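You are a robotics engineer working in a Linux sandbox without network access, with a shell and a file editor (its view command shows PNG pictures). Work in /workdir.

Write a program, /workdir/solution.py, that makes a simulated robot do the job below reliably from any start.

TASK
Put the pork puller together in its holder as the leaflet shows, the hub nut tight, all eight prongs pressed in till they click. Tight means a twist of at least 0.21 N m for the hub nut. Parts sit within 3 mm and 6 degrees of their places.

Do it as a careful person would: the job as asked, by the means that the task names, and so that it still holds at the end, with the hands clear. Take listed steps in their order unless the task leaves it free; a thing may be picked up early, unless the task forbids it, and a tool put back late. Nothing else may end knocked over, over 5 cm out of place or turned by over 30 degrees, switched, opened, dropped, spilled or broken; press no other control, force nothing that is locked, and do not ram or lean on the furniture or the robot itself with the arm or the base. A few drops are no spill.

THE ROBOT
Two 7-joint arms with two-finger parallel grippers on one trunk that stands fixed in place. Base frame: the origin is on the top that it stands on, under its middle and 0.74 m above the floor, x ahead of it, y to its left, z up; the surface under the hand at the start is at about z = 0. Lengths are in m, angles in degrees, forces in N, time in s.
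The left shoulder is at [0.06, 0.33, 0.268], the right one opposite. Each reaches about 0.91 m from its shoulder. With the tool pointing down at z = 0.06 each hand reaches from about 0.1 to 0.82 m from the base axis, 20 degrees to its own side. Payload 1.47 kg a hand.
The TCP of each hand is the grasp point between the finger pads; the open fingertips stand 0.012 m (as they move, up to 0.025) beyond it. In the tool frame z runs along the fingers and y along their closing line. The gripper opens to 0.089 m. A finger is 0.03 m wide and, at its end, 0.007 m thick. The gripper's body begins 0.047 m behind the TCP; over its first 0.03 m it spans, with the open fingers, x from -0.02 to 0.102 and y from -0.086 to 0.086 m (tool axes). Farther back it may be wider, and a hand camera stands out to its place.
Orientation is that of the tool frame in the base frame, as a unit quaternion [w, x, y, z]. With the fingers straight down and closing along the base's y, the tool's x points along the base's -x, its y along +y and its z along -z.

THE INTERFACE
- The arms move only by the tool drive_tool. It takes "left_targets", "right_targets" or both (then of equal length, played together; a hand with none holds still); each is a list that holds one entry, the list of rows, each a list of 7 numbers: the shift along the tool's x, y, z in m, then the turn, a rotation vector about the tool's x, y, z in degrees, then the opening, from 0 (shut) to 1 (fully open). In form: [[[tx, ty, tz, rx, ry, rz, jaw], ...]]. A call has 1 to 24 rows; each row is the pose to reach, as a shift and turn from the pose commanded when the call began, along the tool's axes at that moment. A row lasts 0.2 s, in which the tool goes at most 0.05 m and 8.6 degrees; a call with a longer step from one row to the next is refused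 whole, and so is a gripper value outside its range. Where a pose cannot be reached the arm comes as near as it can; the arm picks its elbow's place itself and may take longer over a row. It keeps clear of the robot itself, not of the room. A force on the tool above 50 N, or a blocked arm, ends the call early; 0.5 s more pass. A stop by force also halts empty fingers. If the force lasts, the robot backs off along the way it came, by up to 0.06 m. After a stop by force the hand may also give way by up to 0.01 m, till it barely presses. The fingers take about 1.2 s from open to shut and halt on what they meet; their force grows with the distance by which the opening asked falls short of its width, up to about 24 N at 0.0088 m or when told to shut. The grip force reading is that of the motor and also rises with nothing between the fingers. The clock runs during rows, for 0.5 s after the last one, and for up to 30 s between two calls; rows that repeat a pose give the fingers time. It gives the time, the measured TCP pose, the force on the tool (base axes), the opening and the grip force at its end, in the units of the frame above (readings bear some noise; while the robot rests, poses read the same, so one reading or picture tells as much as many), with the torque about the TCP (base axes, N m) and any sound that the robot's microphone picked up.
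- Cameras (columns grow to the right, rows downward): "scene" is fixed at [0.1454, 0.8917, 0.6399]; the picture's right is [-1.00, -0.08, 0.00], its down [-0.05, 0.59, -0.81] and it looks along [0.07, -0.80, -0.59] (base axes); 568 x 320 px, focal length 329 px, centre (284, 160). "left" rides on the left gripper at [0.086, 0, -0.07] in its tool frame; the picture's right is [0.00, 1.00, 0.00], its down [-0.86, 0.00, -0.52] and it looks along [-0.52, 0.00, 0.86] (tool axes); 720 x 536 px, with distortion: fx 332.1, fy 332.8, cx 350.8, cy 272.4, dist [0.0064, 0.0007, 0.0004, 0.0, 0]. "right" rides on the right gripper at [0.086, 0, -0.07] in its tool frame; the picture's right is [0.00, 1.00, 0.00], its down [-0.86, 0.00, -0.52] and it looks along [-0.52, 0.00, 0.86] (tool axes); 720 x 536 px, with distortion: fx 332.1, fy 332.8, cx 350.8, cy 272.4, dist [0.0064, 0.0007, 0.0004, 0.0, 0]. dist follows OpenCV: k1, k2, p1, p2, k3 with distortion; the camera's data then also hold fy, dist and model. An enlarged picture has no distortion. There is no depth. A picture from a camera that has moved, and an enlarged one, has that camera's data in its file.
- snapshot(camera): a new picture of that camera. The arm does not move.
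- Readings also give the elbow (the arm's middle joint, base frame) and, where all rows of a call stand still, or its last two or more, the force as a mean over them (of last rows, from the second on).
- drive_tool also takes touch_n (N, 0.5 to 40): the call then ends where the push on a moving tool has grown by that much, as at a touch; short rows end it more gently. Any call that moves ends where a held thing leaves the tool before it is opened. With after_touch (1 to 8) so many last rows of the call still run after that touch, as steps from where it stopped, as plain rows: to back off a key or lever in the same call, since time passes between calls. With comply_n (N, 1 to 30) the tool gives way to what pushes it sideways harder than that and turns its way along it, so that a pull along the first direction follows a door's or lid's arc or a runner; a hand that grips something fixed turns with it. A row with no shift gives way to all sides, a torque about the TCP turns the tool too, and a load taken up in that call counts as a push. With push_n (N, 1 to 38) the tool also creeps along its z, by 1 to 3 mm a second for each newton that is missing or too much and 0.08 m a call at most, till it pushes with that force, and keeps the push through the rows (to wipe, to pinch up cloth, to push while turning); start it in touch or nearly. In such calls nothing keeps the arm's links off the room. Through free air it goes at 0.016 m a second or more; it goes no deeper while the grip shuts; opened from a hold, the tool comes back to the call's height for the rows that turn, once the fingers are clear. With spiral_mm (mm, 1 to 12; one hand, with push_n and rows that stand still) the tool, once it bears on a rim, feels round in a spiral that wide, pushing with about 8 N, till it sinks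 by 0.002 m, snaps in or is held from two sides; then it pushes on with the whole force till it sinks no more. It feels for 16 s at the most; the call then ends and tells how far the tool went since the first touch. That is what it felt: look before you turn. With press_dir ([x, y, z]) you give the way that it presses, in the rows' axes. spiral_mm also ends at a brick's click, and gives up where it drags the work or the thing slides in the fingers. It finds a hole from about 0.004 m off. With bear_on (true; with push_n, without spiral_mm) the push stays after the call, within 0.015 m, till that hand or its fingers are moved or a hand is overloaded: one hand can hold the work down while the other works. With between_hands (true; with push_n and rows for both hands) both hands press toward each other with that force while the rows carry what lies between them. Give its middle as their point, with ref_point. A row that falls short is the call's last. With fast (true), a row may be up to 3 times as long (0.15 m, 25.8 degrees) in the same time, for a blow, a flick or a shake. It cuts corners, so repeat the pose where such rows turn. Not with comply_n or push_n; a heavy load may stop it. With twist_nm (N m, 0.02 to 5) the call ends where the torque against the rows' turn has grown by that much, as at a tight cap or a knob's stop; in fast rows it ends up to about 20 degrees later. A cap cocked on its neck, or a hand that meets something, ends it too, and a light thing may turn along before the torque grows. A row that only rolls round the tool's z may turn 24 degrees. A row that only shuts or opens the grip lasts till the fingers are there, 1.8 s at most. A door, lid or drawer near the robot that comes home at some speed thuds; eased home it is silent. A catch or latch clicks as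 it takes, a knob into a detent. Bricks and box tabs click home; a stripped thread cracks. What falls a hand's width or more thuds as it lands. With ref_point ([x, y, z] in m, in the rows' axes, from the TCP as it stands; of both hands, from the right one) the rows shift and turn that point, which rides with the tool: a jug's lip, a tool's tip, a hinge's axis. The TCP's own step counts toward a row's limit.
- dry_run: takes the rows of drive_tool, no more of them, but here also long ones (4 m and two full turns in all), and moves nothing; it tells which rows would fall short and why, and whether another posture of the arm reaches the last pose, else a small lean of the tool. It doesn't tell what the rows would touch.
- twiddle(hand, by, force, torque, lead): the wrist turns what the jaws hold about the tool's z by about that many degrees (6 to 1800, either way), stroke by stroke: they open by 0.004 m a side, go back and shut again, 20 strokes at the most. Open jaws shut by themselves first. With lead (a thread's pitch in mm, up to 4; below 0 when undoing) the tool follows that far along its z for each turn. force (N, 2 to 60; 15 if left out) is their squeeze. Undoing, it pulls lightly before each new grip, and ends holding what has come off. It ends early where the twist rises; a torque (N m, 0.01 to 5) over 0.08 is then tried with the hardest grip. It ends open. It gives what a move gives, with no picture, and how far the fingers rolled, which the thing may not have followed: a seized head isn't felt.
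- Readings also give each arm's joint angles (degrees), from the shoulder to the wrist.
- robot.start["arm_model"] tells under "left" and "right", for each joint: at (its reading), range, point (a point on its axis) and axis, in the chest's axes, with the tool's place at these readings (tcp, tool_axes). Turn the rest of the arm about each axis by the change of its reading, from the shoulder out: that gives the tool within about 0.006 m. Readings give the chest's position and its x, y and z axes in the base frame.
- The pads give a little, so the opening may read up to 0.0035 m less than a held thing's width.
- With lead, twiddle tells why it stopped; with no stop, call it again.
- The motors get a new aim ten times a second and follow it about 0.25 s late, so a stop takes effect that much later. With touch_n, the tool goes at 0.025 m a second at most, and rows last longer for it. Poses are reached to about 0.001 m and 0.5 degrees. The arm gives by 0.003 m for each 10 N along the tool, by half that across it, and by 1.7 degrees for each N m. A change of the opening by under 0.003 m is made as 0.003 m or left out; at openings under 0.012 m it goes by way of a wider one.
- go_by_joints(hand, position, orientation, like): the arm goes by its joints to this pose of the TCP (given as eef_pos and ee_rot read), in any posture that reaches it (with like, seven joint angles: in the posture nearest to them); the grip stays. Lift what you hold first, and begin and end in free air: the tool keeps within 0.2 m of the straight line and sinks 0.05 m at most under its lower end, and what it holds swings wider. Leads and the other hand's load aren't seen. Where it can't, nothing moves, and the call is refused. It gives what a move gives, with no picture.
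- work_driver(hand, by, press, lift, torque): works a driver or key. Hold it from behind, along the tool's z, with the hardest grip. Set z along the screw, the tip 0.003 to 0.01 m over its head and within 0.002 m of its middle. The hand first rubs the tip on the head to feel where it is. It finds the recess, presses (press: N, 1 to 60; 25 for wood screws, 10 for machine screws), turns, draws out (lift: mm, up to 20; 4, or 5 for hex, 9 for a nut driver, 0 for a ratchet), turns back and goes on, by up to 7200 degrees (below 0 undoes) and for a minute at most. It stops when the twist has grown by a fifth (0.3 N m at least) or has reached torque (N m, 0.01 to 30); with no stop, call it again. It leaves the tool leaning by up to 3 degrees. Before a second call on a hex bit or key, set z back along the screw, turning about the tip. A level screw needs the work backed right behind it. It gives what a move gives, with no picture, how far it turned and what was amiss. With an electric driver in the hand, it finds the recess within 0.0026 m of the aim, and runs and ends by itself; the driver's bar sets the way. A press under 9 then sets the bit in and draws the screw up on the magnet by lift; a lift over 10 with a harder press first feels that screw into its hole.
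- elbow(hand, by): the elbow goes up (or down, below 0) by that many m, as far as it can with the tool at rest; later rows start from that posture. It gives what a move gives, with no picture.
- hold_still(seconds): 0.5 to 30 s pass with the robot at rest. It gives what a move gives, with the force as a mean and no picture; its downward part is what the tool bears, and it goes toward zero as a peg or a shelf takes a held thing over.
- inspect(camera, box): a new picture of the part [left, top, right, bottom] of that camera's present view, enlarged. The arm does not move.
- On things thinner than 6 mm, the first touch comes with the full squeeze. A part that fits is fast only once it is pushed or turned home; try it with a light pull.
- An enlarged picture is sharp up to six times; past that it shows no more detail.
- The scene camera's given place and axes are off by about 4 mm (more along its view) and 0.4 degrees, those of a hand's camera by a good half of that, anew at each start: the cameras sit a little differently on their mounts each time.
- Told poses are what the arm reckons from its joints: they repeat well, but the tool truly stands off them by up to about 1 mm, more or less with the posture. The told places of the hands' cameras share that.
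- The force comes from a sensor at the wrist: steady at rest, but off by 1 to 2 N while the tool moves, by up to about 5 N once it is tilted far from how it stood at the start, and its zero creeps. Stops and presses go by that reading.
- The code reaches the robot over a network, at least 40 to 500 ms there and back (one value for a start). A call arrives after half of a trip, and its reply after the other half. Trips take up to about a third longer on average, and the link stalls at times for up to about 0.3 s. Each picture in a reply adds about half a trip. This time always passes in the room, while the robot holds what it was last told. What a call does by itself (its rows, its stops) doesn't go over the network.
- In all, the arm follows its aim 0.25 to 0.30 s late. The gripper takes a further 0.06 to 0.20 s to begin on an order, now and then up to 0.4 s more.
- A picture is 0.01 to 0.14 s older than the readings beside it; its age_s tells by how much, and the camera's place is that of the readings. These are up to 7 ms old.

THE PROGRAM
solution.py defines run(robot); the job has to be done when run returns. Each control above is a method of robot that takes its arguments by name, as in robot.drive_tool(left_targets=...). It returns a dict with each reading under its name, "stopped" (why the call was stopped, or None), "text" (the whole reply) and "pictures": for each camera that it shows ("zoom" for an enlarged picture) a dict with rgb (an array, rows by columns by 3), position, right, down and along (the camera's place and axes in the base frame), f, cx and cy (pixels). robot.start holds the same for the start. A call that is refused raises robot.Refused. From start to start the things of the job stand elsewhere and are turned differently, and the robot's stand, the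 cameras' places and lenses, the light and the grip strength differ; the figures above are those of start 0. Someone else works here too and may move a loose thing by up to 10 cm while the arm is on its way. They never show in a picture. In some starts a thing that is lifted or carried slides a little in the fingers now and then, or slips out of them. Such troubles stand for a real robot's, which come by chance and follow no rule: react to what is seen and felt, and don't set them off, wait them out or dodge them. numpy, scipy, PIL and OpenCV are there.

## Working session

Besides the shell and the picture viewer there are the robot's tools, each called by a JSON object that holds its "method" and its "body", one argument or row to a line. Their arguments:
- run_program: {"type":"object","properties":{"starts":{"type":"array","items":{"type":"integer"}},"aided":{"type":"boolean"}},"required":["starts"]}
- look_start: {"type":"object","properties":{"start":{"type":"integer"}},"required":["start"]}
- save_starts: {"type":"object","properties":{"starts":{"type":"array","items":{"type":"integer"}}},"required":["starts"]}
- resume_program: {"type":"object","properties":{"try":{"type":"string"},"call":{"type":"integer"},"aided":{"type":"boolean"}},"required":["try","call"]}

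Start 0 reads:
time_s: 0.0
left_eef_pos: [0.4999, 0.0907, 0.3142]
left_ee_rot: [0.001, 0.0, 1.0, 0.0]
left_ft_force: [0.0, 0.0, 0.0]
left_wrist_torque: [0.0, 0.0, 0.0]
left_opening: 0.0888
left_grip_force: 0.1
left_joint angles: [6.2, 4.5, 23.4, 97.9, -1.9, 78.0, -150.1]
left_elbow: [0.128, 0.302, 0.556]
right_eef_pos: [0.4838, -0.3653, 0.2694]
right_ee_rot: [0.0, 0.001, 1.0, 0.0]
right_ft_force: [0.0, 0.0, 0.0]
right_wrist_torque: [0.0, 0.0, 0.0]
right_opening: 0.0888
right_grip_force: 0.0
right_joint angles: [74.5, -30.9, -66.0, 119.1, -28.8, 76.5, -160.6]
right_elbow: [0.071, -0.4699, 0.5299]
chest position: [0.0001, 0.0, 0.2682]
chest axes: [[1.0, -0.0002, 0.0], [0.0002, 1.0, 0.0], [0.0, 0.0, 1.0]]
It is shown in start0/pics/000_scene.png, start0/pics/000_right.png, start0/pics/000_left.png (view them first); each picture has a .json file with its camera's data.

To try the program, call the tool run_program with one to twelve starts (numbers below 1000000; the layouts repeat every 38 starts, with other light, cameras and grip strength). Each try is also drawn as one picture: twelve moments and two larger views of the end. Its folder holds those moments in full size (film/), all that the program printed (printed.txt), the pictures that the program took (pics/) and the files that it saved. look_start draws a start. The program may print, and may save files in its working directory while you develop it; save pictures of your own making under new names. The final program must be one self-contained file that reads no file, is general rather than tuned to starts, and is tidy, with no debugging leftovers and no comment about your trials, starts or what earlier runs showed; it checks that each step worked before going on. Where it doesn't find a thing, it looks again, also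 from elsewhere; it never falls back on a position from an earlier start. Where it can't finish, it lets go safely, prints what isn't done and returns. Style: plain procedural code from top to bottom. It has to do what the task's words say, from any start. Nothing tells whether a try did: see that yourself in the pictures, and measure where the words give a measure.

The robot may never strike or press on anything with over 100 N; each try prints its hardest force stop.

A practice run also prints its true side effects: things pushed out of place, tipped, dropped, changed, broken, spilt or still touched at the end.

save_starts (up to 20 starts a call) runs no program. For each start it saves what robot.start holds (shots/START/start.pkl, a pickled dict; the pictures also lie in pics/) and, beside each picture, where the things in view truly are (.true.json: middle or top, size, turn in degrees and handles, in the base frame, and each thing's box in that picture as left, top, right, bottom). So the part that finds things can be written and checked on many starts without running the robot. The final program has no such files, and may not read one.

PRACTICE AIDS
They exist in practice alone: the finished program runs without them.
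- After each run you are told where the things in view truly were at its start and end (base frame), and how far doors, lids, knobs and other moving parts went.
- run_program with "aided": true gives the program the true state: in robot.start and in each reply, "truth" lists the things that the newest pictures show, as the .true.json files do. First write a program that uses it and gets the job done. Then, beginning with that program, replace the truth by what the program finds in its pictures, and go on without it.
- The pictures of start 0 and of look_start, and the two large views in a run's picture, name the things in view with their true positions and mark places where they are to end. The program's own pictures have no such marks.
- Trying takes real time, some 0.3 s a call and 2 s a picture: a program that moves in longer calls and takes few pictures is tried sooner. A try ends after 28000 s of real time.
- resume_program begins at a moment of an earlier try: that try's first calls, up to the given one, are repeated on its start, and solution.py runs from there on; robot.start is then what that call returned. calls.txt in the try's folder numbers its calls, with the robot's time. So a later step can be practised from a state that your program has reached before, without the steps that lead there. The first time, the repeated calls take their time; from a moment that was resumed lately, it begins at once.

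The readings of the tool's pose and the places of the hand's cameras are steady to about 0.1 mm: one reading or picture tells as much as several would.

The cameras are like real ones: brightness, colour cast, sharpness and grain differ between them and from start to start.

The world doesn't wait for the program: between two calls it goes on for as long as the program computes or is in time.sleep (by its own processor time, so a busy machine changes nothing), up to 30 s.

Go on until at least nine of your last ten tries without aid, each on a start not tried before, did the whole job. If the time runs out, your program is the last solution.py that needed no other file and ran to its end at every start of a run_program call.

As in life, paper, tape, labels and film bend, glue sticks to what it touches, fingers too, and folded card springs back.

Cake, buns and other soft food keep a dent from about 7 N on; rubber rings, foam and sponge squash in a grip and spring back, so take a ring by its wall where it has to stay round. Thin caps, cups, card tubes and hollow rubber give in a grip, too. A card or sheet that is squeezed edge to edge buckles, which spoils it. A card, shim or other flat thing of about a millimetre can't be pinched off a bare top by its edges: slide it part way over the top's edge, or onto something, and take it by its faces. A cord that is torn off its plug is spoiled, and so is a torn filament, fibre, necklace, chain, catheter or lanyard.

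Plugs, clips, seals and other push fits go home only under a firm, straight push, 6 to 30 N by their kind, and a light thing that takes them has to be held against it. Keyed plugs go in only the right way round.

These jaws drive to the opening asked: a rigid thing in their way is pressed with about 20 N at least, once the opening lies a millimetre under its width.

```bash
cd /workdir; ls -laR . | head -50; cat start0/pics/*.json; nproc; free -g; python3 -V
```

```text
.:
total 16
drwxr-xr-x  4 agent agent 4096 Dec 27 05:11 .
drwxr-xr-x 22 root  root  4096 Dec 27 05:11 ..
drwxr-xr-x  2 agent agent 4096 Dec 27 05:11 pics
drwxr-xr-x  3 agent agent 4096 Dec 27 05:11 start0

./pics:
total 8
drwxr-xr-x 2 agent agent 4096 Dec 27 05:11 .
drwxr-xr-x 4 agent agent 4096 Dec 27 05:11 ..

./start0:
total 12
drwxr-xr-x 3 agent agent 4096 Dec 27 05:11 .
drwxr-xr-x 4 agent agent 4096 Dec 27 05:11 ..
drwxr-xr-x 2 agent agent 4096 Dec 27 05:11 pics

./start0/pics:
total 1176
drwxr-xr-x 2 agent agent   4096 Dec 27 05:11 .
drwxr-xr-x 3 agent agent   4096 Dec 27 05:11 ..
-rw-r--r-- 1 agent agent    269 Jan  1  1970 000_left.json
-rw-r--r-- 1 agent agent 524154 Jan  1  1970 000_left.png
-rw-r--r-- 1 agent agent    272 Jan  1  1970 000_right.json
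-rw-r--r-- 1 agent agent 361027 Jan  1  1970 000_right.png
-rw-r--r-- 1 agent agent    199 Jan  1  1970 000_scene.json
-rw-r--r-- 1 agent agent 294180 Jan  1  1970 000_scene.png
{"position": [0.4147, 0.0918, 0.3839], "right": [-0.0005, 1.0, -0.001], "down": [0.8554, 0.001, 0.5179], "along": [0.5179, -0.0005, -0.8554], "f": 332.1, "cx": 350.8, "cy": 272.4, "fy": 332.8, "dist": [0.0064, 0.0007, 0.0004, 0.0, 0], "model": "radial", "age_s": 0.038}{"position": [0.3992, -0.3647, 0.3393], "right": [0.0012, 1.0, -0.0013], "down": [0.8564, -0.0004, 0.5163], "along": [0.5163, -0.0017, -0.8564], "f": 332.1, "cx": 350.8, "cy": 272.4, "fy": 332.8, "dist": [0.0064, 0.0007, 0.0004, 0.0, 0], "model": "radial", "age_s": 0.048}{"position": [0.1454, 0.8917, 0.6399], "right": [-0.9966, -0.0823, 0.0], "down": [-0.0487, 0.5895, -0.8063], "along": [0.0664, -0.8036, -0.5915], "f": 329.0, "cx": 284.0, "cy": 160.0, "age_s": 0.047}2
               total        used        free      shared  buff/cache   available
Mem:               3           0           3           0           0           3
Swap:              0           0           0
Python 3.13.15
```

View /workdir/start0/pics/000_scene.png

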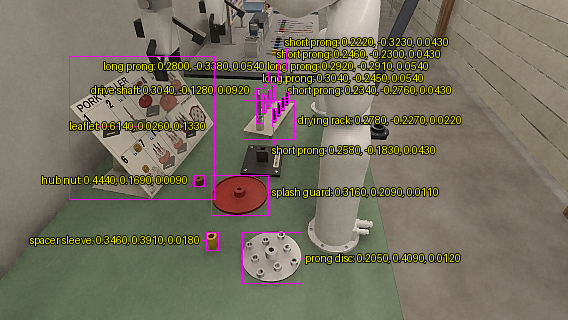

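View /workdir/start0/pics/000_right.png

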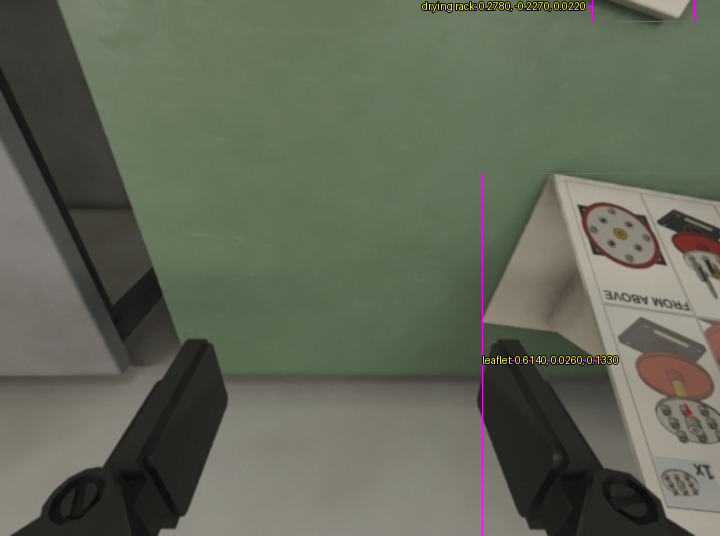

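View /workdir/start0/pics/000_left.png

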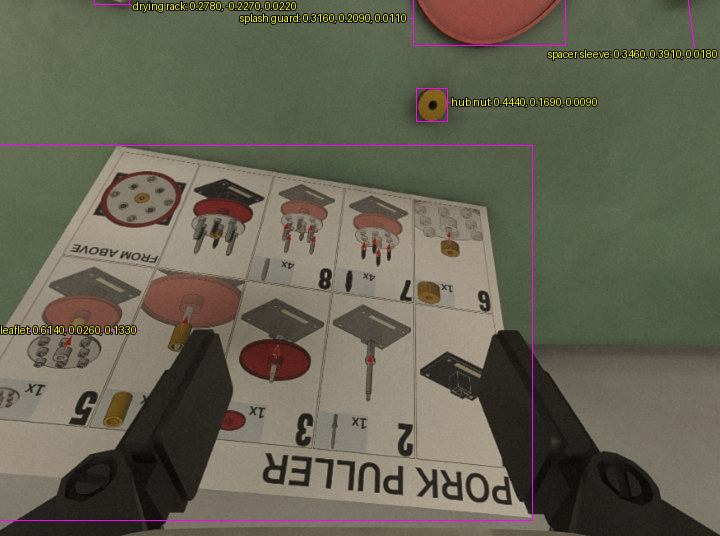

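{"method": "save_starts", "body": {
  "starts": [0,1,2,3,4,5,6,7,8,9,10,11,12,13,14,15,16,17,18,19]
}}

```text
shots/0: start.pkl, pics/000_scene.true.json, pics/000_right.true.json, pics/000_left.true.json
shots/1: start.pkl, pics/000_scene.true.json, pics/000_right.true.json, pics/000_left.true.json
shots/2: start.pkl, pics/000_scene.true.json, pics/000_right.true.json, pics/000_left.true.json
shots/3: start.pkl, pics/000_scene.true.json, pics/000_right.true.json, pics/000_left.true.json
shots/4: start.pkl, pics/000_scene.true.json, pics/000_right.true.json, pics/000_left.true.json
shots/5: start.pkl, pics/000_scene.true.json, pics/000_right.true.json, pics/000_left.true.json
shots/6: start.pkl, pics/000_scene.true.json, pics/000_right.true.json, pics/000_left.true.json
shots/7: start.pkl, pics/000_scene.true.json, pics/000_right.true.json, pics/000_left.true.json
shots/8: start.pkl, pics/000_scene.true.json, pics/000_right.true.json, pics/000_left.true.json
shots/9: start.pkl, pics/000_scene.true.json, pics/000_right.true.json, pics/000_left.true.json
shots/10: start.pkl, pics/000_scene.true.json, pics/000_right.true.json, pics/000_left.true.json
shots/11: start.pkl, pics/000_scene.true.json, pics/000_right.true.json, pics/000_left.true.json
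shots/12: start.pkl, pics/000_scene.true.json, pics/000_right.true.json, pics/000_left.true.json
shots/13: start.pkl, pics/000_scene.true.json, pics/000_right.true.json, pics/000_left.true.json
shots/14: start.pkl, pics/000_scene.true.json, pics/000_right.true.json, pics/000_left.true.json
shots/15: start.pkl, pics/000_scene.true.json, pics/000_right.true.json, pics/000_left.true.json
shots/16: start.pkl, pics/000_scene.true.json, pics/000_right.true.json, pics/000_left.true.json
shots/17: start.pkl, pics/000_scene.true.json, pics/000_right.true.json, pics/000_left.true.json
shots/18: start.pkl, pics/000_scene.true.json, pics/000_right.true.json, pics/000_left.true.json
shots/19: start.pkl, pics/000_scene.true.json, pics/000_right.true.json, pics/000_left.true.json
```

{"method": "look_start", "body": {
  "start": 1
}}

```text
time_s: 0.0
left_eef_pos: [0.358, 0.2933, 0.3468]
left_ee_rot: [0.0, 0.0, 1.0, 0.0]
left_ft_force: [0.0, 0.0, 0.0]
left_wrist_torque: [0.0, 0.0, 0.0]
left_opening: 0.0887
left_grip_force: 0.0
left_joint angles: [63.1, -46.8, -35.0, 126.8, -24.8, 93.9, -144.4]
left_elbow: [0.004, 0.5079, 0.5]
right_eef_pos: [0.3868, -0.0613, 0.2995]
right_ee_rot: [0.0, 0.0, 1.0, 0.0]
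right_ft_force: [0.0, 0.0, 0.0]
right_wrist_torque: [0.0, 0.0, 0.0]
right_opening: 0.0887
right_grip_force: 0.1
right_joint angles: [37.5, -10.9, 1.8, 116.7, 0.3, 74.1, -140.8]
right_elbow: [0.0559, -0.331, 0.5659]
chest position: [-0.0, 0.0001, 0.268]
chest axes: [[1.0, -0.0002, 0.0], [0.0002, 1.0, 0.0], [0.0, 0.0, 1.0]]
pictures: runs/002_start1/pics/000_scene.png, runs/002_start1/pics/000_right.png, runs/002_start1/pics/000_left.png
```

```bash
cd /workdir; ls -R shots/0; cat shots/0/pics/000_scene.true.json; echo; python3 -c "
import pickle
d=pickle.load(open('shots/0/start.pkl','rb'))
for k,v in d.items():
    if k=='pictures':
        for c,p in v.items(): print(c,{a:(b if a!='rgb' else b.shape) for a,b in p.items()})
    else: print(k,repr(v))
"
```

```text
shots/0:
pics
start.pkl

shots/0/pics:
000_left.json
000_left.png
000_left.true.json
000_right.json
000_right.png
000_right.true.json
000_scene.json
000_scene.png
000_scene.true.json
{"time_s": 0.0, "things": [{"name": "drive shaft", "centre": [0.304, -0.128, 0.092], "size": [0.024, 0.024, 0.156], "yaw": -105.0, "tilt": 0, "foot_top_z": [0.014, 0.17], "box": [256, 88, 263, 123]}, {"name": "splash guard", "centre": [0.316, 0.209, 0.011], "size": [0.156, 0.156, 0.022], "yaw": 164.0, "tilt": 0, "foot_top_z": [0.0, 0.022], "box": [211, 175, 268, 215]}, {"name": "spacer sleeve", "centre": [0.346, 0.391, 0.018], "size": [0.024, 0.024, 0.036], "yaw": 82.0, "tilt": 0, "foot_top_z": [0.0, 0.036], "box": [206, 232, 218, 250]}, {"name": "prong disc", "centre": [0.205, 0.409, 0.012], "size": [0.136, 0.136, 0.024], "yaw": -109.0, "tilt": 0, "foot_top_z": [0.0, 0.024], "box": [242, 232, 301, 283]}, {"name": "hub nut", "centre": [0.444, 0.169, 0.009], "size": [0.028, 0.028, 0.018], "yaw": -92.0, "tilt": 0, "foot_top_z": [0.0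, 0.018], "box": [194, 175, 204, 186]}, {"name": "long prong", "centre": [0.304, -0.245, 0.054], "size": [0.012, 0.012, 0.078], "yaw": -105.0, "tilt": 0, "foot_top_z": [0.015, 0.093], "box": [262, 95, 266, 112]}, {"name": "long prong", "centre": [0.292, -0.291, 0.054], "size": [0.012, 0.012, 0.078], "yaw": -105.0, "tilt": 0, "foot_top_z": [0.015, 0.093], "box": [267, 90, 270, 106]}, {"name": "long prong", "centre": [0.28, -0.338, 0.054], "size": [0.012, 0.012, 0.078], "yaw": -105.0, "tilt": 0, "foot_top_z": [0.015, 0.093], "box": [271, 85, 274, 101]}, {"name": "short prong", "centre": [0.258, -0.183, 0.043], "size": [0.012, 0.012, 0.056], "yaw": -105.0, "tilt": 0, "foot_top_z": [0.015, 0.071], "box": [272, 108, 276, 120]}, {"name": "short prong", "centre": [0.246, -0.23, 0.043], "size": [0.012, 0.012, 0.056], "yaw": -105.0, "tilt": 0, "foot_top_z": [0.015, 0.071], "box": [277, 102, 280, 114]}, {"name": "short prong", "centre": [0.234, -0.276, 0.043], "size": [0.012, 0.012, 0.056], "yaw": -105.0, "tilt": 0, "foot_top_z": [0.015, 0.071], "box": [281, 97, 284, 109]}, {"name": "short prong", "centre": [0.222, -0.323, 0.043], "size": [0.012, 0.012, 0.056], "yaw": -105.0, "tilt": 0, "foot_top_z": [0.015, 0.071], "box": [285, 92, 288, 103]}, {"name": "leaflet", "centre": [0.614, 0.026, 0.133], "size": [0.42, 0.193, 0.265], "yaw": -99.0, "tilt": 0, "foot_top_z": [0.0, 0.265], "box": [69, 56, 214, 199]}, {"name": "drying rack", "centre": [0.278, -0.227, 0.022], "size": [0.265, 0.11, 0.044], "yaw": -105.0, "tilt": 0, "foot_top_z": [0.0, 0.044], "box": [243, 100, 294, 139]}]}
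stopped None
text 'time_s: 0.0\nleft_eef_pos: [0.4999, 0.0907, 0.3142]\nleft_ee_rot: [0.001, 0.0, 1.0, 0.0]\nleft_ft_force: [0.0, 0.0, 0.0]\nleft_wrist_torque: [0.0, 0.0, 0.0]\nleft_opening: 0.0888\nleft_grip_force: 0.1\nleft_joint angles: [6.2, 4.5, 23.4, 97.9, -1.9, 78.0, -150.1]\nleft_elbow: [0.128, 0.302, 0.556]\nright_eef_pos: [0.4838, -0.3653, 0.2694]\nright_ee_rot: [0.0, 0.001, 1.0, 0.0]\nright_ft_force: [0.0, 0.0, 0.0]\nright_wrist_torque: [0.0, 0.0, 0.0]\nright_opening: 0.0888\nright_grip_force: 0.0\nright_joint angles: [74.5, -30.9, -66.0, 119.1, -28.8, 76.5, -160.6]\nright_elbow: [0.071, -0.4699, 0.5299]\nchest position: [0.0001, 0.0, 0.2682]\nchest axes: [[1.0, -0.0002, 0.0], [0.0002, 1.0, 0.0], [0.0, 0.0, 1.0]]'
time_s 0.0
left_eef_pos [0.4999, 0.0907, 0.3142]
left_ee_rot [0.001, 0.0, 1.0, 0.0]
left_ft_force [0.0, 0.0, 0.0]
left_wrist_torque [0.0, 0.0, 0.0]
left_opening 0.0888
left_grip_force 0.1
left_joint angles [6.2, 4.5, 23.4, 97.9, -1.9, 78.0, -150.1]
left_elbow [0.128, 0.302, 0.556]
right_eef_pos [0.4838, -0.3653, 0.2694]
right_ee_rot [0.0, 0.001, 1.0, 0.0]
right_ft_force [0.0, 0.0, 0.0]
right_wrist_torque [0.0, 0.0, 0.0]
right_opening 0.0888
right_grip_force 0.0
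right_joint angles [74.5, -30.9, -66.0, 119.1, -28.8, 76.5, -160.6]
right_elbow [0.071, -0.4699, 0.5299]
chest position [0.0001, 0.0, 0.2682]
chest axes [[1.0, -0.0002, 0.0], [0.0002, 1.0, 0.0], [0.0, 0.0, 1.0]]
scene {'position': array([0.1454, 0.8917, 0.6399]), 'right': array([-0.9966, -0.0823,  0.    ]), 'down': array([-0.0487,  0.5895, -0.8063]), 'along': array([ 0.0664, -0.8036, -0.5915]), 'f': 329.0, 'cx': 284.0, 'cy': 160.0, 'age_s': 0.047, 'rgb': (320, 568, 3)}
right {'position': array([ 0.3992, -0.3647,  0.3393]), 'right': array([ 0.0012,  1.    , -0.0013]), 'down': array([ 8.564e-01, -4.000e-04,  5.163e-01]), 'along': array([ 0.5163, -0.0017, -0.8564]), 'f': 332.1, 'cx': 350.8, 'cy': 272.4, 'fy': 332.8, 'dist': array([0.0064, 0.0007, 0.0004, 0.    , 0.    ]), 'model': 'radial', 'age_s': 0.048, 'rgb': (536, 720, 3)}
left {'position': array([0.4147, 0.0918, 0.3839]), 'right': array([-5.e-04,  1.e+00, -1.e-03]), 'down': array([0.8554, 0.001 , 0.5179]), 'along': array([ 5.179e-01, -5.000e-04, -8.554e-01]), 'f': 332.1, 'cx': 350.8, 'cy': 272.4, 'fy': 332.8, 'dist': array([0.0064, 0.0007, 0.0004, 0.    , 0.    ]), 'model': 'radial', 'age_s': 0.038, 'rgb': (536, 720, 3)}
arm_model {'left': {'at': [6.22, 4.49, 23.39, 97.89, -1.87, 77.95, -150.05], 'range': [[-175.0, 175.0], [-116.0, 118.0], [-175.0, 175.0], [-3.0, 181.0], [-175.0, 175.0], [-95.0, 178.0], [-175.0, 175.0]], 'point': [[0.06, 0.33, 0.0], [0.06, 0.33, 0.0], [0.0828, 0.3275, 0.2921], [0.1283, 0.3016, 0.2884], [0.4339, 0.1286, 0.2928], [0.4339, 0.1286, 0.2928], [0.4998, 0.0907, 0.1959]], 'axis': [[0.0, 0.0, -1.0], [0.1083, 0.9941, 0.0], [-0.0779, 0.0085, -0.9969], [0.4929, 0.8696, -0.0311], [-0.8477, 0.4879, 0.2082], [0.499, 0.8666, 0.0009], [-0.001, -0.0004, 1.0]], 'slides': [False, False, False, False, False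, False, False], 'tcp': [0.5, 0.0908, 0.0461], 'tool_axes': [[-1.0, -0.0002, -0.001], [-0.0002, 1.0, 0.0004], [0.001, 0.0004, -1.0]]}, 'right': {'at': [74.49, -30.91, -65.97, 119.07, -28.84, 76.5, -160.63], 'range': [[-175.0, 175.0], [-116.0, 118.0], [-175.0, 175.0], [-3.0, 181.0], [-175.0, 175.0], [-95.0, 178.0], [-175.0, 175.0]], 'point': [[0.06, -0.33, 0.0], [0.06, -0.33, 0.0], [0.0198, -0.475, 0.2514], [0.0709, -0.4702, 0.2624], [0.4125, -0.3902, 0.2482], [0.4125, -0.3902, 0.2482], [0.4842, -0.365, 0.1512]], 'axis': [[0.0, 0.0, 1.0], [-0.9636, 0.2673, 0.0], [-0.1373, -0.495, 0.858], [-0.1829, 0.8639, 0.4692], [0.9176, 0.3214, -0.234], [-0.3305, 0.9438, 0.0003], [-0.0006, 0.0001, -1.0]], 'slides': [False, False, False, False, False, False, False], 'tcp': [0.4841, -0.365, 0.0014], 'tool_axes': [[-1.0, 0.0012, 0.0006], [0.0012, 1.0, 0.0001], [-0.0006, 0.0001, -1.0]]}}
```

{"method": "save_starts", "body": {
  "starts": [20,21,22,23,24,25,26,27,28,29,30,31,32,33,34,35,36,37]
}}

```text
shots/20: start.pkl, pics/000_scene.true.json, pics/000_right.true.json, pics/000_left.true.json
shots/21: start.pkl, pics/000_scene.true.json, pics/000_right.true.json, pics/000_left.true.json
shots/22: start.pkl, pics/000_scene.true.json, pics/000_right.true.json, pics/000_left.true.json
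shots/23: start.pkl, pics/000_scene.true.json, pics/000_right.true.json, pics/000_left.true.json
shots/24: start.pkl, pics/000_scene.true.json, pics/000_right.true.json, pics/000_left.true.json
shots/25: start.pkl, pics/000_scene.true.json, pics/000_right.true.json, pics/000_left.true.json
shots/26: start.pkl, pics/000_scene.true.json, pics/000_right.true.json, pics/000_left.true.json
shots/27: start.pkl, pics/000_scene.true.json, pics/000_right.true.json, pics/000_left.true.json
shots/28: start.pkl, pics/000_scene.true.json, pics/000_right.true.json, pics/000_left.true.json
shots/29: start.pkl, pics/000_scene.true.json, pics/000_right.true.json, pics/000_left.true.json
shots/30: start.pkl, pics/000_scene.true.json, pics/000_right.true.json, pics/000_left.true.json
shots/31: start.pkl, pics/000_scene.true.json, pics/000_right.true.json, pics/000_left.true.json
shots/32: start.pkl, pics/000_scene.true.json, pics/000_right.true.json, pics/000_left.true.json
shots/33: start.pkl, pics/000_scene.true.json, pics/000_right.true.json, pics/000_left.true.json
shots/34: start.pkl, pics/000_scene.true.json, pics/000_right.true.json, pics/000_left.true.json
shots/35: start.pkl, pics/000_scene.true.json, pics/000_right.true.json, pics/000_left.true.json
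shots/36: start.pkl, pics/000_scene.true.json, pics/000_right.true.json, pics/000_left.true.json
shots/37: start.pkl, pics/000_scene.true.json, pics/000_right.true.json, pics/000_left.true.json
```

```bash
cd /workdir; mkdir -p dev; cat > dev/mont.py <<'E'
import cv2, numpy as np, sys
def mont(files, cols, scale=1.0, labels=None):
    ims=[cv2.imread(f) if isinstance(f,str) else f for f in files]
    h=max(i.shape[0] for i in ims); w=max(i.shape[1] for i in ims)
    rows=(len(ims)+cols-1)//cols
    out=np.zeros((rows*h,cols*w,3),np.uint8)
    for k,i in enumerate(ims):
        i=i.copy()
        cv2.putText(i,str(labels[k] if labels else k),(5,25),0,0.8,(0,255,255),2)
        out[k//cols*h:k//cols*h+i.shape[0],k%cols*w:k%cols*w+i.shape[1]]=i
    if scale!=1: out=cv2.resize(out,None,fx=scale,fy=scale,interpolation=cv2.INTER_AREA)
    return out
E
python3 -c "
import sys; sys.path.insert(0,'dev')
from mont import *
cv2.imwrite('dev/m0.png',mont([f'shots/{i}/pics/000_scene.png' for i in range(12)],3))
import json
for i in range(38):
    t=json.load(open(f'shots/{i}/pics/000_scene.true.json'))['things']
    c=json.load(open(f'shots/{i}/pics/000_scene.json'))
    print(i,c['position'],c['f'])
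    seen={}
    s=''
    for x in t:
        if 'prong' in x['name'] and 'disc' not in x['name']:
            seen[x['name']]=seen.get(x['name'],0)+1; continue
        s+='%s(%.2f %.2f %d) '%(x['name'].split()[-1],x['centre'][0],x['centre'][1],x['yaw'])
    print('   ',s,list(seen.values()))
"
```

```text
0 [0.1454, 0.8917, 0.6399] 329.0
    shaft(0.30 -0.13 -105) guard(0.32 0.21 164) sleeve(0.35 0.39 82) disc(0.20 0.41 -109) nut(0.44 0.17 -92) leaflet(0.61 0.03 -99) rack(0.28 -0.23 -105)  [3, 4]
1 [-0.1273, -0.2105, 0.952] 301.1
    shaft(0.14 -0.00 -78) guard(0.29 0.34 153) sleeve(0.42 0.60 15) disc(0.21 0.61 -180) nut(0.44 0.42 54) leaflet(0.59 0.16 -89) rack(0.16 -0.10 -78)  [4]
2 [-0.7307, -0.7525, 1.0462] 439.6
    shaft(0.22 -0.40 -78) guard(0.17 -0.07 120) sleeve(0.35 0.07 -152) disc(0.16 0.15 -89) nut(0.41 -0.11 111) rack(0.24 -0.50 -78) leaflet(0.54 -0.38 -110)  [4, 4]
3 [-0.2522, 0.2007, 1.4101] 439.6
    shaft(0.39 0.00 -113) guard(0.28 0.34 -90) sleeve(0.39 0.36 -156) nut(0.41 0.13 -59) leaflet(0.61 0.23 -88) rack(0.35 -0.09 -113)  [4, 4]
4 [-0.5674, -1.071, 0.8622] 439.6
    shaft(0.20 -0.41 -100) guard(0.18 -0.07 22) sleeve(0.25 0.15 -76) disc(0.39 0.15 -33) nut(0.43 -0.16 -122) leaflet(0.61 -0.24 -97) rack(0.18 -0.52 -100)  [4, 4]
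5 [-0.2907, -1.0356, 0.3855] 439.6
    shaft(0.21 -0.39 -96) guard(0.17 -0.04 -77) sleeve(0.38 -0.29 170) disc(0.59 0.04 98) nut(0.33 -0.01 40) leaflet(0.51 -0.35 -90) rack(0.20 -0.49 -96)  [4, 4]
6 [0.1393, 0.6378, 0.8433] 353.7
    shaft(0.40 -0.17 -105) guard(0.17 0.14 -92) sleeve(0.43 -0.04 128) disc(0.32 0.34 -69) nut(0.43 0.15 -149) rack(0.37 -0.27 -105) leaflet(0.61 -0.01 -97)  [4, 4]
7 [-0.1584, 0.0311, 1.0894] 439.6
    shaft(0.30 -0.12 -80) guard(0.06 0.16 -25) sleeve(0.32 0.26 -55) disc(0.28 0.43 13) nut(0.34 0.14 80) leaflet(0.57 0.04 -91) rack(0.31 -0.22 -80)  [4, 4]
8 [0.0365, -0.4463, 1.1894] 338.5
    shaft(0.23 -0.35 -81) guard(0.32 0.01 68) sleeve(0.31 0.17 89) disc(0.26 0.33 -64) nut(0.42 0.17 -45) leaflet(0.61 -0.05 -86) rack(0.25 -0.46 -81)  [4, 4]
9 [-0.0504, 0.0316, 1.0785] 439.6
    shaft(0.35 -0.20 -97) guard(0.23 0.12 -102) sleeve(0.54 0.28 37) disc(0.23 0.33 -67) nut(0.40 0.19 -29) leaflet(0.56 0.01 -91) rack(0.34 -0.30 -97)  [4, 4]
10 [-0.0955, -0.0009, 0.7878] 236.0
    shaft(0.24 -0.20 -94) guard(0.21 0.15 -94) sleeve(0.34 0.17 -41) disc(0.22 0.37 -110) nut(0.54 0.35 146) leaflet(0.54 -0.17 -105) rack(0.23 -0.30 -94)  [4, 4]
11 [0.1191, -0.9586, 0.8896] 366.1
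    shaft(0.23 -0.32 -72) guard(0.28 0.09 93) sleeve(0.38 0.22 22) disc(0.29 0.36 114) nut(0.28 0.23 -16) leaflet(0.57 -0.11 -78)  [4, 4]
12 [0.1153, 0.7894, 0.5157] 353.7
    shaft(0.29 -0.33 -115) guard(0.26 0.04 -102) disc(0.23 0.27 -87) nut(0.39 0.11 -52) leaflet(0.57 -0.03 -105) rack(0.24 -0.42 -115)  [4, 4]
13 [-0.53, -1.0341, 0.9468] 439.6
    shaft(0.28 -0.28 -75) guard(0.18 0.08 -75) sleeve(0.47 0.15 -152) disc(0.24 0.30 146) nut(0.36 0.12 32) leaflet(0.55 -0.12 -98)  [4, 4]
14 [-0.2762, -0.2925, 0.6895] 412.6
    shaft(0.21 0.08 -63) guard(0.27 0.42 87) sleeve(0.55 0.53 -9) disc(0.17 0.62 -8) nut(0.47 0.43 107) leaflet(0.49 0.14 -88) rack(0.26 -0.01 -63)  [4, 4]
15 [-0.2515, -0.2697, 0.8753] 403.2
    shaft(0.21 0.04 -76) guard(0.26 0.39 -98) sleeve(0.39 0.30 -106) disc(0.04 0.53 175) nut(0.26 0.51 -103) leaflet(0.53 0.28 -89) rack(0.23 -0.06 -76)  [4, 3]
16 [-0.1375, -0.1293, 0.953] 347.8
    shaft(0.23 0.04 -111) guard(0.26 0.42 6) sleeve(0.58 0.57 -107) disc(0.37 0.71 66) nut(0.38 0.23 58) leaflet(0.59 0.31 -93) rack(0.19 -0.06 -111)  [4, 4]
17 [-0.2796, 0.5719, 0.868] 324.4
    shaft(0.15 0.01 -68) guard(0.22 0.30 -72) sleeve(0.32 0.03 -45) disc(0.24 0.51 142) nut(0.45 0.33 -8) leaflet(0.56 0.04 -71)  [4, 4]
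18 [-0.0998, 0.0367, 0.794] 196.0
    shaft(0.31 0.08 -101) guard(0.27 0.44 -94) sleeve(0.47 0.66 -63) disc(0.11 0.65 149) nut(0.32 0.62 -71) leaflet(0.56 0.34 -86) rack(0.29 -0.02 -101)  [4]
19 [-0.2574, -0.2072, 0.9663] 413.0
    shaft(0.30 0.00 -116) guard(0.26 0.40 -93) sleeve(0.51 0.54 -68) disc(0.03 0.55 -132) nut(0.39 0.21 -14) leaflet(0.56 0.16 -97) rack(0.26 -0.09 -116)  [4, 4]
20 [-0.3163, -1.1446, 0.476] 439.6
    shaft(0.35 -0.25 -82) guard(0.16 0.09 -9) sleeve(0.28 0.27 25) disc(0.39 0.34 -2) nut(0.36 0.01 -3) leaflet(0.53 0.02 -90) rack(0.36 -0.35 -82)  [4, 4]
21 [-0.0389, -0.1638, 0.9409] 282.6
    shaft(0.21 0.09 -109) guard(0.30 0.45 7) sleeve(0.10 0.43 -145) disc(0.29 0.68 -93) nut(0.43 0.61 82) leaflet(0.60 0.23 -80) rack(0.17 -0.01 -109)  [4]
22 [-0.3496, -0.2247, 1.2671] 439.6
    shaft(0.19 0.03 -61) guard(0.24 0.43 19) sleeve(0.39 0.54 -2) disc(0.16 0.64 119) nut(0.37 0.30 -44) leaflet(0.59 0.18 -102) rack(0.24 -0.06 -61)  [4, 4]
23 [-0.1242, -1.1156, 0.3642] 439.6
    shaft(0.34 -0.25 -75) guard(0.23 0.14 25) sleeve(0.41 -0.01 76) disc(0.21 0.35 -161) nut(0.42 0.31 162) leaflet(0.60 0.00 -91)  [4, 4]
24 [-0.0829, -0.7089, 0.703] 439.6
    shaft(0.38 -0.24 -111) guard(0.26 0.15 27) sleeve(0.55 0.36 143) disc(0.29 0.37 -98) nut(0.42 0.29 116) leaflet(0.58 -0.06 -84) rack(0.34 -0.34 -111)  [4, 4]
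25 [-0.3607, -0.3067, 0.7204] 395.5
    shaft(0.18 0.00 -91) guard(0.30 0.35 -108) sleeve(0.49 0.41 35) nut(0.46 0.52 20) leaflet(0.56 0.15 -90) rack(0.18 -0.10 -91)  [3, 4]
26 [0.1798, -0.9314, 0.45] 424.9
    shaft(0.28 -0.23 -62) guard(0.26 0.14 176) sleeve(0.42 0.25 129) disc(0.22 0.39 -132) nut(0.53 0.35 98) leaflet(0.58 0.07 -81) rack(0.33 -0.32 -62)  [4, 4]
27 [0.0139, -0.4378, 0.8502] 319.6
    shaft(0.27 -0.06 -115) guard(0.25 0.30 -175) sleeve(0.37 0.35 85) disc(0.22 0.48 96) nut(0.41 0.07 71) leaflet(0.57 0.29 -84) rack(0.22 -0.15 -115)  [4, 4]
28 [0.093, -0.8877, 0.7168] 334.0
    shaft(0.35 -0.35 -92) guard(0.23 -0.01 119) sleeve(0.41 0.07 130) disc(0.27 0.23 109) nut(0.33 -0.27 177) rack(0.35 -0.45 -92) leaflet(0.54 -0.20 -86)  [4, 4]
29 [-0.1708, -0.2105, 0.9773] 439.6
    shaft(0.41 -0.04 -103) guard(0.47 0.46 18) sleeve(0.15 0.27 90) nut(0.44 0.25 -86) rack(0.38 -0.14 -103) leaflet(0.62 0.09 -95)  [4, 4]
30 [-0.1667, -1.0216, 0.8486] 439.6
    shaft(0.37 -0.20 -118) guard(0.22 0.12 122) sleeve(0.43 0.04 53) disc(0.34 0.38 -148) nut(0.40 0.20 -26) leaflet(0.59 -0.06 -87) rack(0.33 -0.29 -118)  [4, 4]
31 [-0.1178, -0.2262, 0.8729] 349.9
    shaft(0.21 0.12 -99) guard(0.39 0.38 -7) sleeve(0.36 0.63 -80) disc(0.13 0.67 113) nut(0.38 0.55 26) leaflet(0.62 0.31 -94) rack(0.19 0.02 -99)  [4, 4]
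32 [-0.0086, 0.088, 1.0402] 319.2
    shaft(0.21 0.02 -111) guard(0.25 0.35 -87) sleeve(0.44 0.38 18) disc(0.25 0.53 -91) nut(0.44 0.49 47) leaflet(0.60 0.14 -82) rack(0.17 -0.07 -111)  [4]
33 [-0.0377, -0.2582, 1.2407] 395.1
    shaft(0.22 -0.24 -71) guard(0.23 0.15 162) sleeve(0.41 0.10 152) disc(0.39 0.45 -162) nut(0.23 0.31 177) leaflet(0.61 0.04 -95) rack(0.25 -0.34 -71)  [4, 4]
34 [-0.902, -1.1516, 1.1611] 439.6
    shaft(0.23 -0.41 -99) guard(0.25 -0.02 114) sleeve(0.45 0.11 53) disc(0.21 0.20 52) nut(0.40 0.12 -175) leaflet(0.55 -0.26 -99) rack(0.22 -0.51 -99)  [4, 4]
35 [0.01, 1.0193, 0.5054] 339.5
    shaft(0.34 -0.10 -83) guard(0.28 0.25 -165) sleeve(0.40 0.21 101) disc(0.18 0.51 28) nut(0.53 0.26 -177) rack(0.35 -0.20 -83) leaflet(0.59 -0.01 -92)  [4, 4]
36 [0.0612, -1.0439, 0.729] 347.1
    shaft(0.17 -0.43 -78) guard(0.16 -0.07 174) sleeve(0.35 -0.06 138) disc(0.36 0.18 -118) nut(0.44 -0.04 96) leaflet(0.58 -0.25 -89) rack(0.19 -0.53 -78)  [4, 4]
37 [-0.0144, -0.7843, 0.7334] 439.6
    shaft(0.31 -0.29 -73) guard(0.40 0.06 97) sleeve(0.37 0.21 -48) disc(0.40 0.35 -125) leaflet(0.62 -0.15 -85) rack(0.34 -0.39 -73)  [4, 4]
```

View /workdir/dev/m0.png

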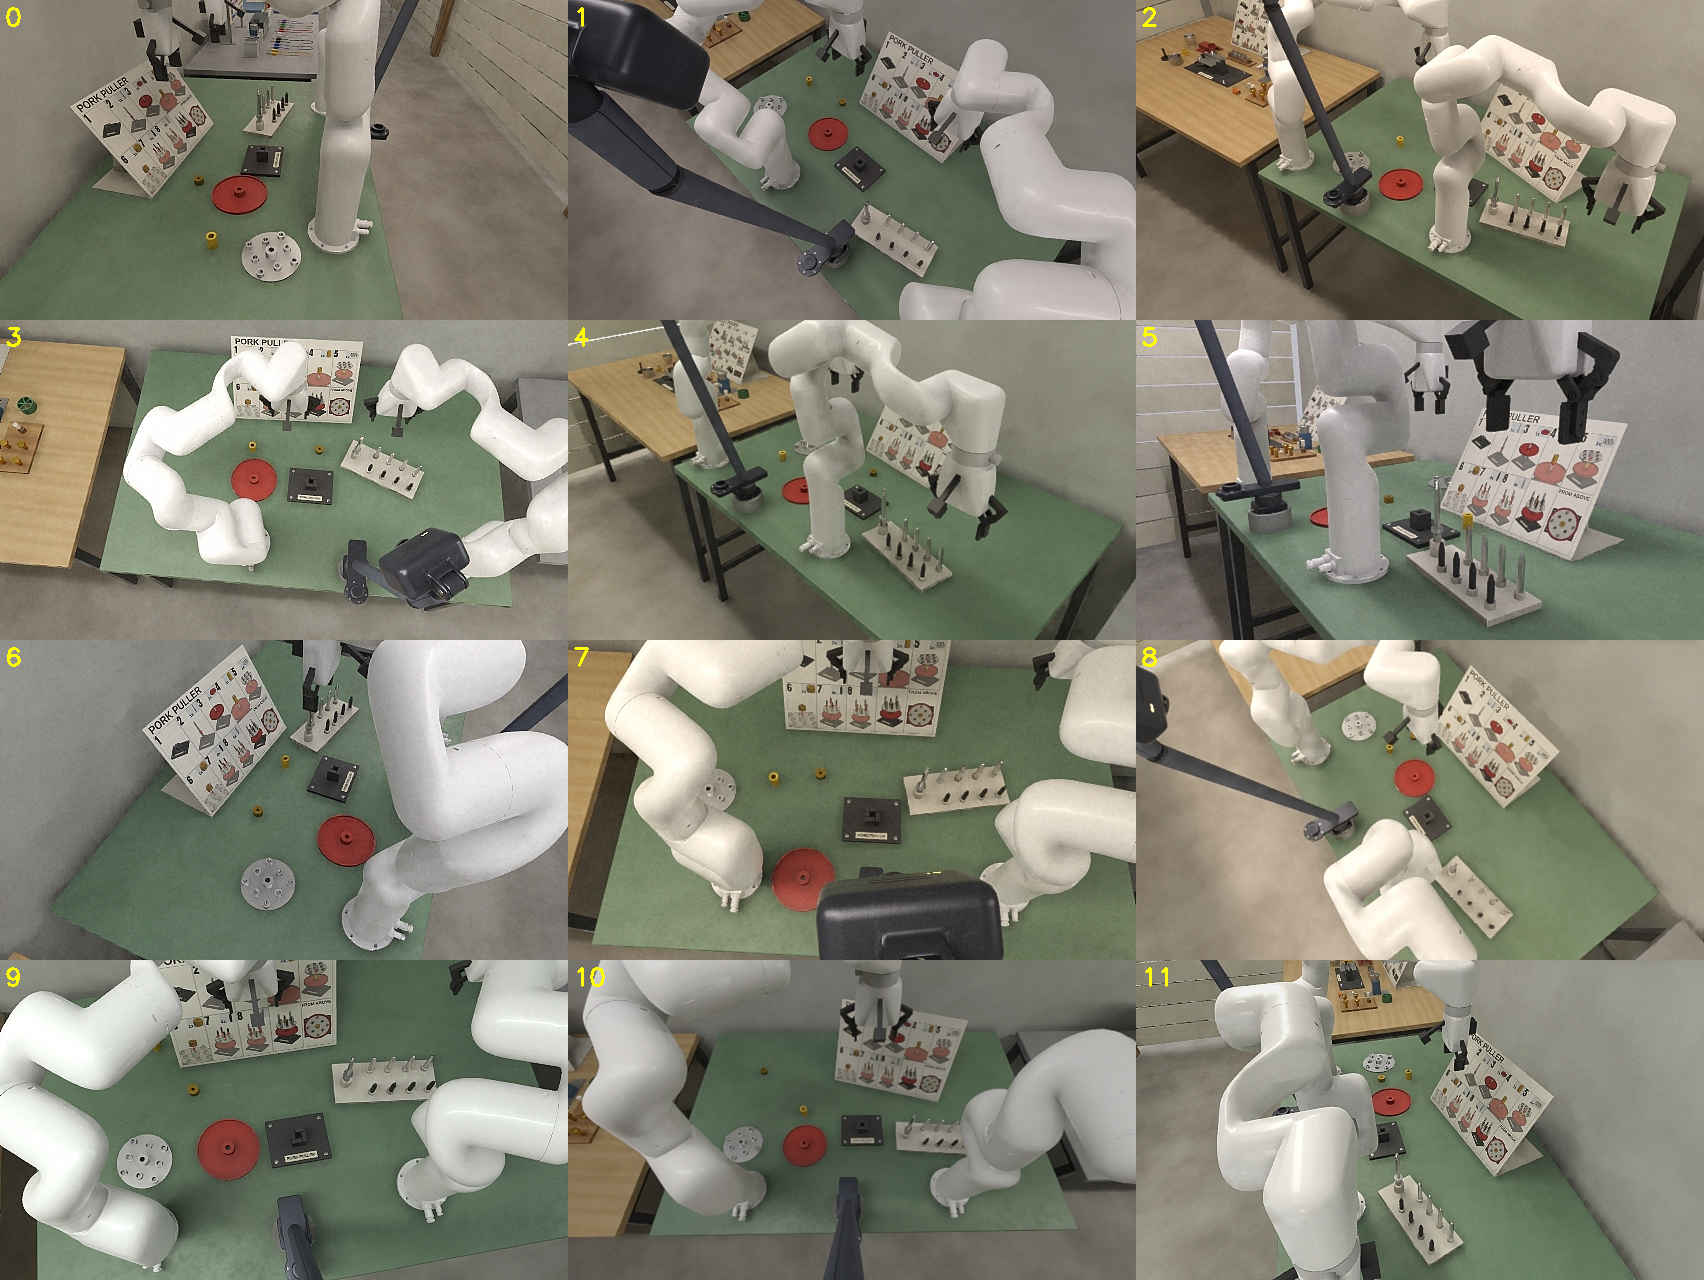

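```bash
cd /workdir; cat > dev/base.py <<'E'
import numpy as np, cv2, pickle
from scipy.spatial.transform import Rotation as Rot

class S: pass
def pose(r, h):
    q = r[h+'_ee_rot']
    return np.array(r[h+'_eef_pos'], float), Rot.from_quat([q[1], q[2], q[3], q[0]]).as_matrix()
def down(yaw=0, pitch=0):
    R0 = np.diag([-1., 1, -1])
    return Rot.from_euler('z', yaw, degrees=True).as_matrix() @ Rot.from_euler('y', pitch, degrees=True).as_matrix() @ R0
def rows_to(p0, R0, p1, R1, jaw, step=0.045, ang=8):
    d = R0.T @ (np.array(p1) - p0)
    rv = Rot.from_matrix(R0.T @ R1).as_rotvec(degrees=True)
    n = int(max(1, np.ceil(np.linalg.norm(d)/step), np.ceil(np.linalg.norm(rv)/ang)))
    return [list(d*(i+1)/n) + list(rv*(i+1)/n) + [jaw] for i in range(n)]
def move(robot, h, p, R, jaw, **kw):
    while True:
        p0, R0 = pose(S.r, h)
        rows = rows_to(p0, R0, p, R, jaw)
        S.r = robot.drive_tool(**{h+'_targets': [rows[:24]]}, **kw)
        if len(rows) <= 24 or S.r['stopped']: break
    p0, R0 = pose(S.r, h)
    print(h, 'to', np.round(p,4), 'at', p0, 'stop', S.r['stopped'], 't', S.r['time_s'], S.r[h+'_joint angles'], list(S.r['pictures']))
    return S.r
E
cat dev/base.py > solution.py; cat >> solution.py <<'E'
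def run(robot):
    S.r = robot.start
    print(robot.start.get('truth'))
    print([a for a in dir(robot) if not a.startswith('_')])
    move(robot,'left',[0.40,0.03,0.27],down(0,-25),1)
    print(S.r['text'])
    robot.snapshot(camera='left')
    for b in ([100,50,400,273],[350,50,650,273],[100,230,400,453],[350,230,650,453]):
        r=robot.inspect(camera='left',box=b)
    print(r['text'], {k:(v if k!='rgb' else v.shape) for k,v in r['pictures']['zoom'].items()})
    move(robot,'left',[0.36,0.03,0.25],down(0,30),1)
    robot.snapshot(camera='left')
    move(robot,'left',[0.36,0.30,0.25],down(0,30),1)
    robot.snapshot(camera='left')
    move(robot,'right',[0.36,-0.22,0.25],down(0,30),1)
    robot.snapshot(camera='right')
E
```

```text
(no output)
```

{"method": "run_program", "body": {
  "starts": [0],
  "aided": true
}}

```text
start 0: the program ran to its end; ended at 8 s after 12 calls; force stops 0; side effects: none; picture: runs/004_start0/film.png
truly, at the start (base frame, m): drive shaft middle [0.304, -0.128, 0.092], turned -105.0 degrees; splash guard middle [0.316, 0.209, 0.011], turned 164.0 degrees; spacer sleeve middle [0.346, 0.391, 0.018], turned 82.0 degrees; prong disc middle [0.205, 0.409, 0.012], turned -109.0 degrees; hub nut middle [0.444, 0.169, 0.009], turned -92.0 degrees; long prong middle [0.304, -0.245, 0.054], turned -105.0 degrees; long prong middle [0.292, -0.291, 0.054], turned -105.0 degrees; long prong middle [0.28, -0.338, 0.054], turned -105.0 degrees; short prong middle [0.258, -0.183, 0.043], turned -105.0 degrees; short prong middle [0.246, -0.23, 0.043], turned -105.0 degrees; short prong middle [0.234, -0.276, 0.043], turned -105.0 degrees; short prong middle [0.222, -0.323, 0.043], turned -105.0 degrees; leaflet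 middle [0.614, 0.026, 0.133], turned -99.0 degrees; drying rack middle [0.278, -0.227, 0.022], turned -105.0 degrees
truly, at the end (base frame, m): drive shaft middle [0.304, -0.128, 0.092], turned -105.0 degrees; splash guard middle [0.316, 0.209, 0.011], turned 164.0 degrees; spacer sleeve middle [0.346, 0.391, 0.018], turned 82.0 degrees; prong disc middle [0.205, 0.409, 0.012], turned -109.0 degrees; hub nut middle [0.444, 0.169, 0.009], turned -92.0 degrees; long prong middle [0.316, -0.199, 0.054], turned -105.0 degrees; long prong middle [0.304, -0.245, 0.054], turned -105.0 degrees; long prong middle [0.292, -0.291, 0.054], turned -105.0 degrees; long prong middle [0.28, -0.338, 0.054], turned -105.0 degrees; short prong middle [0.258, -0.183, 0.043], turned -105.0 degrees; short prong middle [0.246, -0.23, 0.043], turned -105.0 degrees; short prong middle [0.234, -0.276, 0.043], turned -105.0 degrees; short prong middle [0.222, -0.323, 0.043], turned -105.0 degrees; drying rack middle [0.278, -0.227, 0.022], turned -105.0 degrees; leaflet middle [0.614, 0.026, 0.133], turned -99.0 degrees
yaw': -105.0, 'tilt': 0, 'foot_top_z': [0.015, 0.093]}, {'name': 'short prong', 'centre': [0.258, -0.183, 0.043], 'size': [0.012, 0.012, 0.056], 'yaw': -105.0, 'tilt': 0, 'foot_top_z': [0.015, 0.071]}, {'name': 'short prong', 'centre': [0.246, -0.23, 0.043], 'size': [0.012, 0.012, 0.056], 'yaw': -105.0, 'tilt': 0, 'foot_top_z': [0.015, 0.071]}, {'name': 'short prong', 'centre': [0.234, -0.276, 0.043], 'size': [0.012, 0.012, 0.056], 'yaw': -105.0, 'tilt': 0, 'foot_top_z': [0.015, 0.071]}, {'name': 'short prong', 'centre': [0.222, -0.323, 0.043], 'size': [0.012, 0.012, 0.056], 'yaw': -105.0, 'tilt': 0, 'foot_top_z': [0.015, 0.071]}, {'name': 'leaflet', 'centre': [0.614, 0.026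, 0.133], 'size': [0.42, 0.193, 0.265], 'yaw': -99.0, 'tilt': 0, 'foot_top_z': [0.0, 0.265]}, {'name': 'drying rack', 'centre': [0.278, -0.227, 0.022], 'size': [0.265, 0.11, 0.044], 'yaw': -105.0, 'tilt': 0, 'foot_top_z': [0.0, 0.044]}]
['Refused', 'start']
left to [0.4  0.03 0.27] at [0.4001 0.0302 0.2692] stop None t 1.4 [12.0, -19.9, 33.6, 133.9, -9.6, 45.6, -128.4] []
time_s: 1.4
left_eef_pos: [0.4001, 0.0302, 0.2692]
left_ee_rot: [0.216, -0.002, 0.976, 0.001]
left_ft_force: [-0.1, -0.7, -0.2]
left_wrist_torque: [0.11, 0.01, 0.03]
left_opening: 0.0888
left_grip_force: 0.1
left_joint angles: [12.0, -19.9, 33.6, 133.9, -9.6, 45.6, -128.4]
left_elbow: [-0.004, 0.3139, 0.5579]
right_eef_pos: [0.4838, -0.3653, 0.2693]
right_ee_rot: [-0.001, 0.001, 1.0, 0.0]
right_ft_force: [-0.2, 0.1, 0.0]
right_wrist_torque: [-0.01, -0.02, 0.01]
right_opening: 0.0888
right_grip_force: 0.0
right_joint angles: [74.5, -30.9, -66.0, 119.1, -28.8, 76.5, -160.6]
right_elbow: [0.071, -0.4699, 0.5299]
left joints allow a turn about the tool's z of: [50.0, -310.0]
chest position: [0.0001, 0.0, 0.2682]
chest axes: [[1.0, 0.0001, 0.0], [-0.0001, 1.0, 0.0], [0.0, 0.0, 1.0]]
2.41 times; it has an f, cx and cy of its own {'position': array([0.2932, 0.031 , 0.2967]), 'right': array([-0.0024,  1.    , -0.0014]), 'down': array([0.5579, 0.0024, 0.8299]), 'along': array([ 0.8299,  0.0012, -0.5579]), 'f': 801.3, 'cx': 1.9, 'cy': 104.0, 'age_s': 0.037, 'rgb': (540, 720, 3)}
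left to [0.36 0.03 0.25] at [0.3592 0.0293 0.2515] stop None t 3.9 [12.4, 10.7, 25.2, 101.3, 13.2, 92.9, -144.3] []
left to [0.36 0.3  0.25] at [0.36   0.3009 0.2487] stop None t 6.2 [14.9, -7.5, -10.5, 120.8, 1.2, 96.7, -175.4] []
right to [ 0.36 -0.22  0.25] at [ 0.3599 -0.2201  0.2504] stop None t 7.9 [90.5, -17.7, -69.1, 118.6, -3.8, 95.4, -153.0] []
```

```bash
cd /workdir; ls -R runs/004_start0; cat runs/004_start0/calls.txt; python3 -c "
import sys,glob; sys.path.insert(0,'dev')
from mont import *
f=sorted(glob.glob('runs/004_start0/pics/*zoom*.png'))
ims=[cv2.rotate(cv2.imread(x),cv2.ROTATE_180) for x in f[::-1]]
cv2.imwrite('dev/m0.png',mont(ims,2))
f=sorted(glob.glob('runs/004_start0/pics/*left*.png')+glob.glob('runs/004_start0/pics/*right*.png'))
print(f)
cv2.imwrite('dev/m1.png',mont(f[-4:],2))
"
```

```text
runs/004_start0:
calls.txt
film
film.png
pics
printed.txt
solution.py

runs/004_start0/film:
00_0s.png
01_0s.png
02_0s.png
03_6s.png
04_6s.png
05_6s.png
06_6s.png
07_6s.png
08_6s.png
09_8s.png
10_8s.png
11_8s.png

runs/004_start0/pics:
000_left.json
000_left.png
000_right.json
000_right.png
000_scene.json
000_scene.png
002_left.json
002_left.png
003_zoom.json
003_zoom.png
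004_zoom.json
004_zoom.png
005_zoom.json
005_zoom.png
006_zoom.json
006_zoom.png
008_left.json
008_left.png
011_left.json
011_left.png
013_right.json
013_right.png
1 1.4 s drive_tool
2 1.5 s snapshot
3 1.6 s inspect
4 1.7 s inspect
5 1.8 s inspect
6 1.9 s inspect
7 3.9 s drive_tool
8 4.1 s snapshot
9 6.2 s drive_tool
10 6.3 s snapshot
11 7.9 s drive_tool
12 7.9 s snapshot
['runs/004_start0/pics/000_left.png', 'runs/004_start0/pics/000_right.png', 'runs/004_start0/pics/002_left.png', 'runs/004_start0/pics/008_left.png', 'runs/004_start0/pics/011_left.png', 'runs/004_start0/pics/013_right.png']
```

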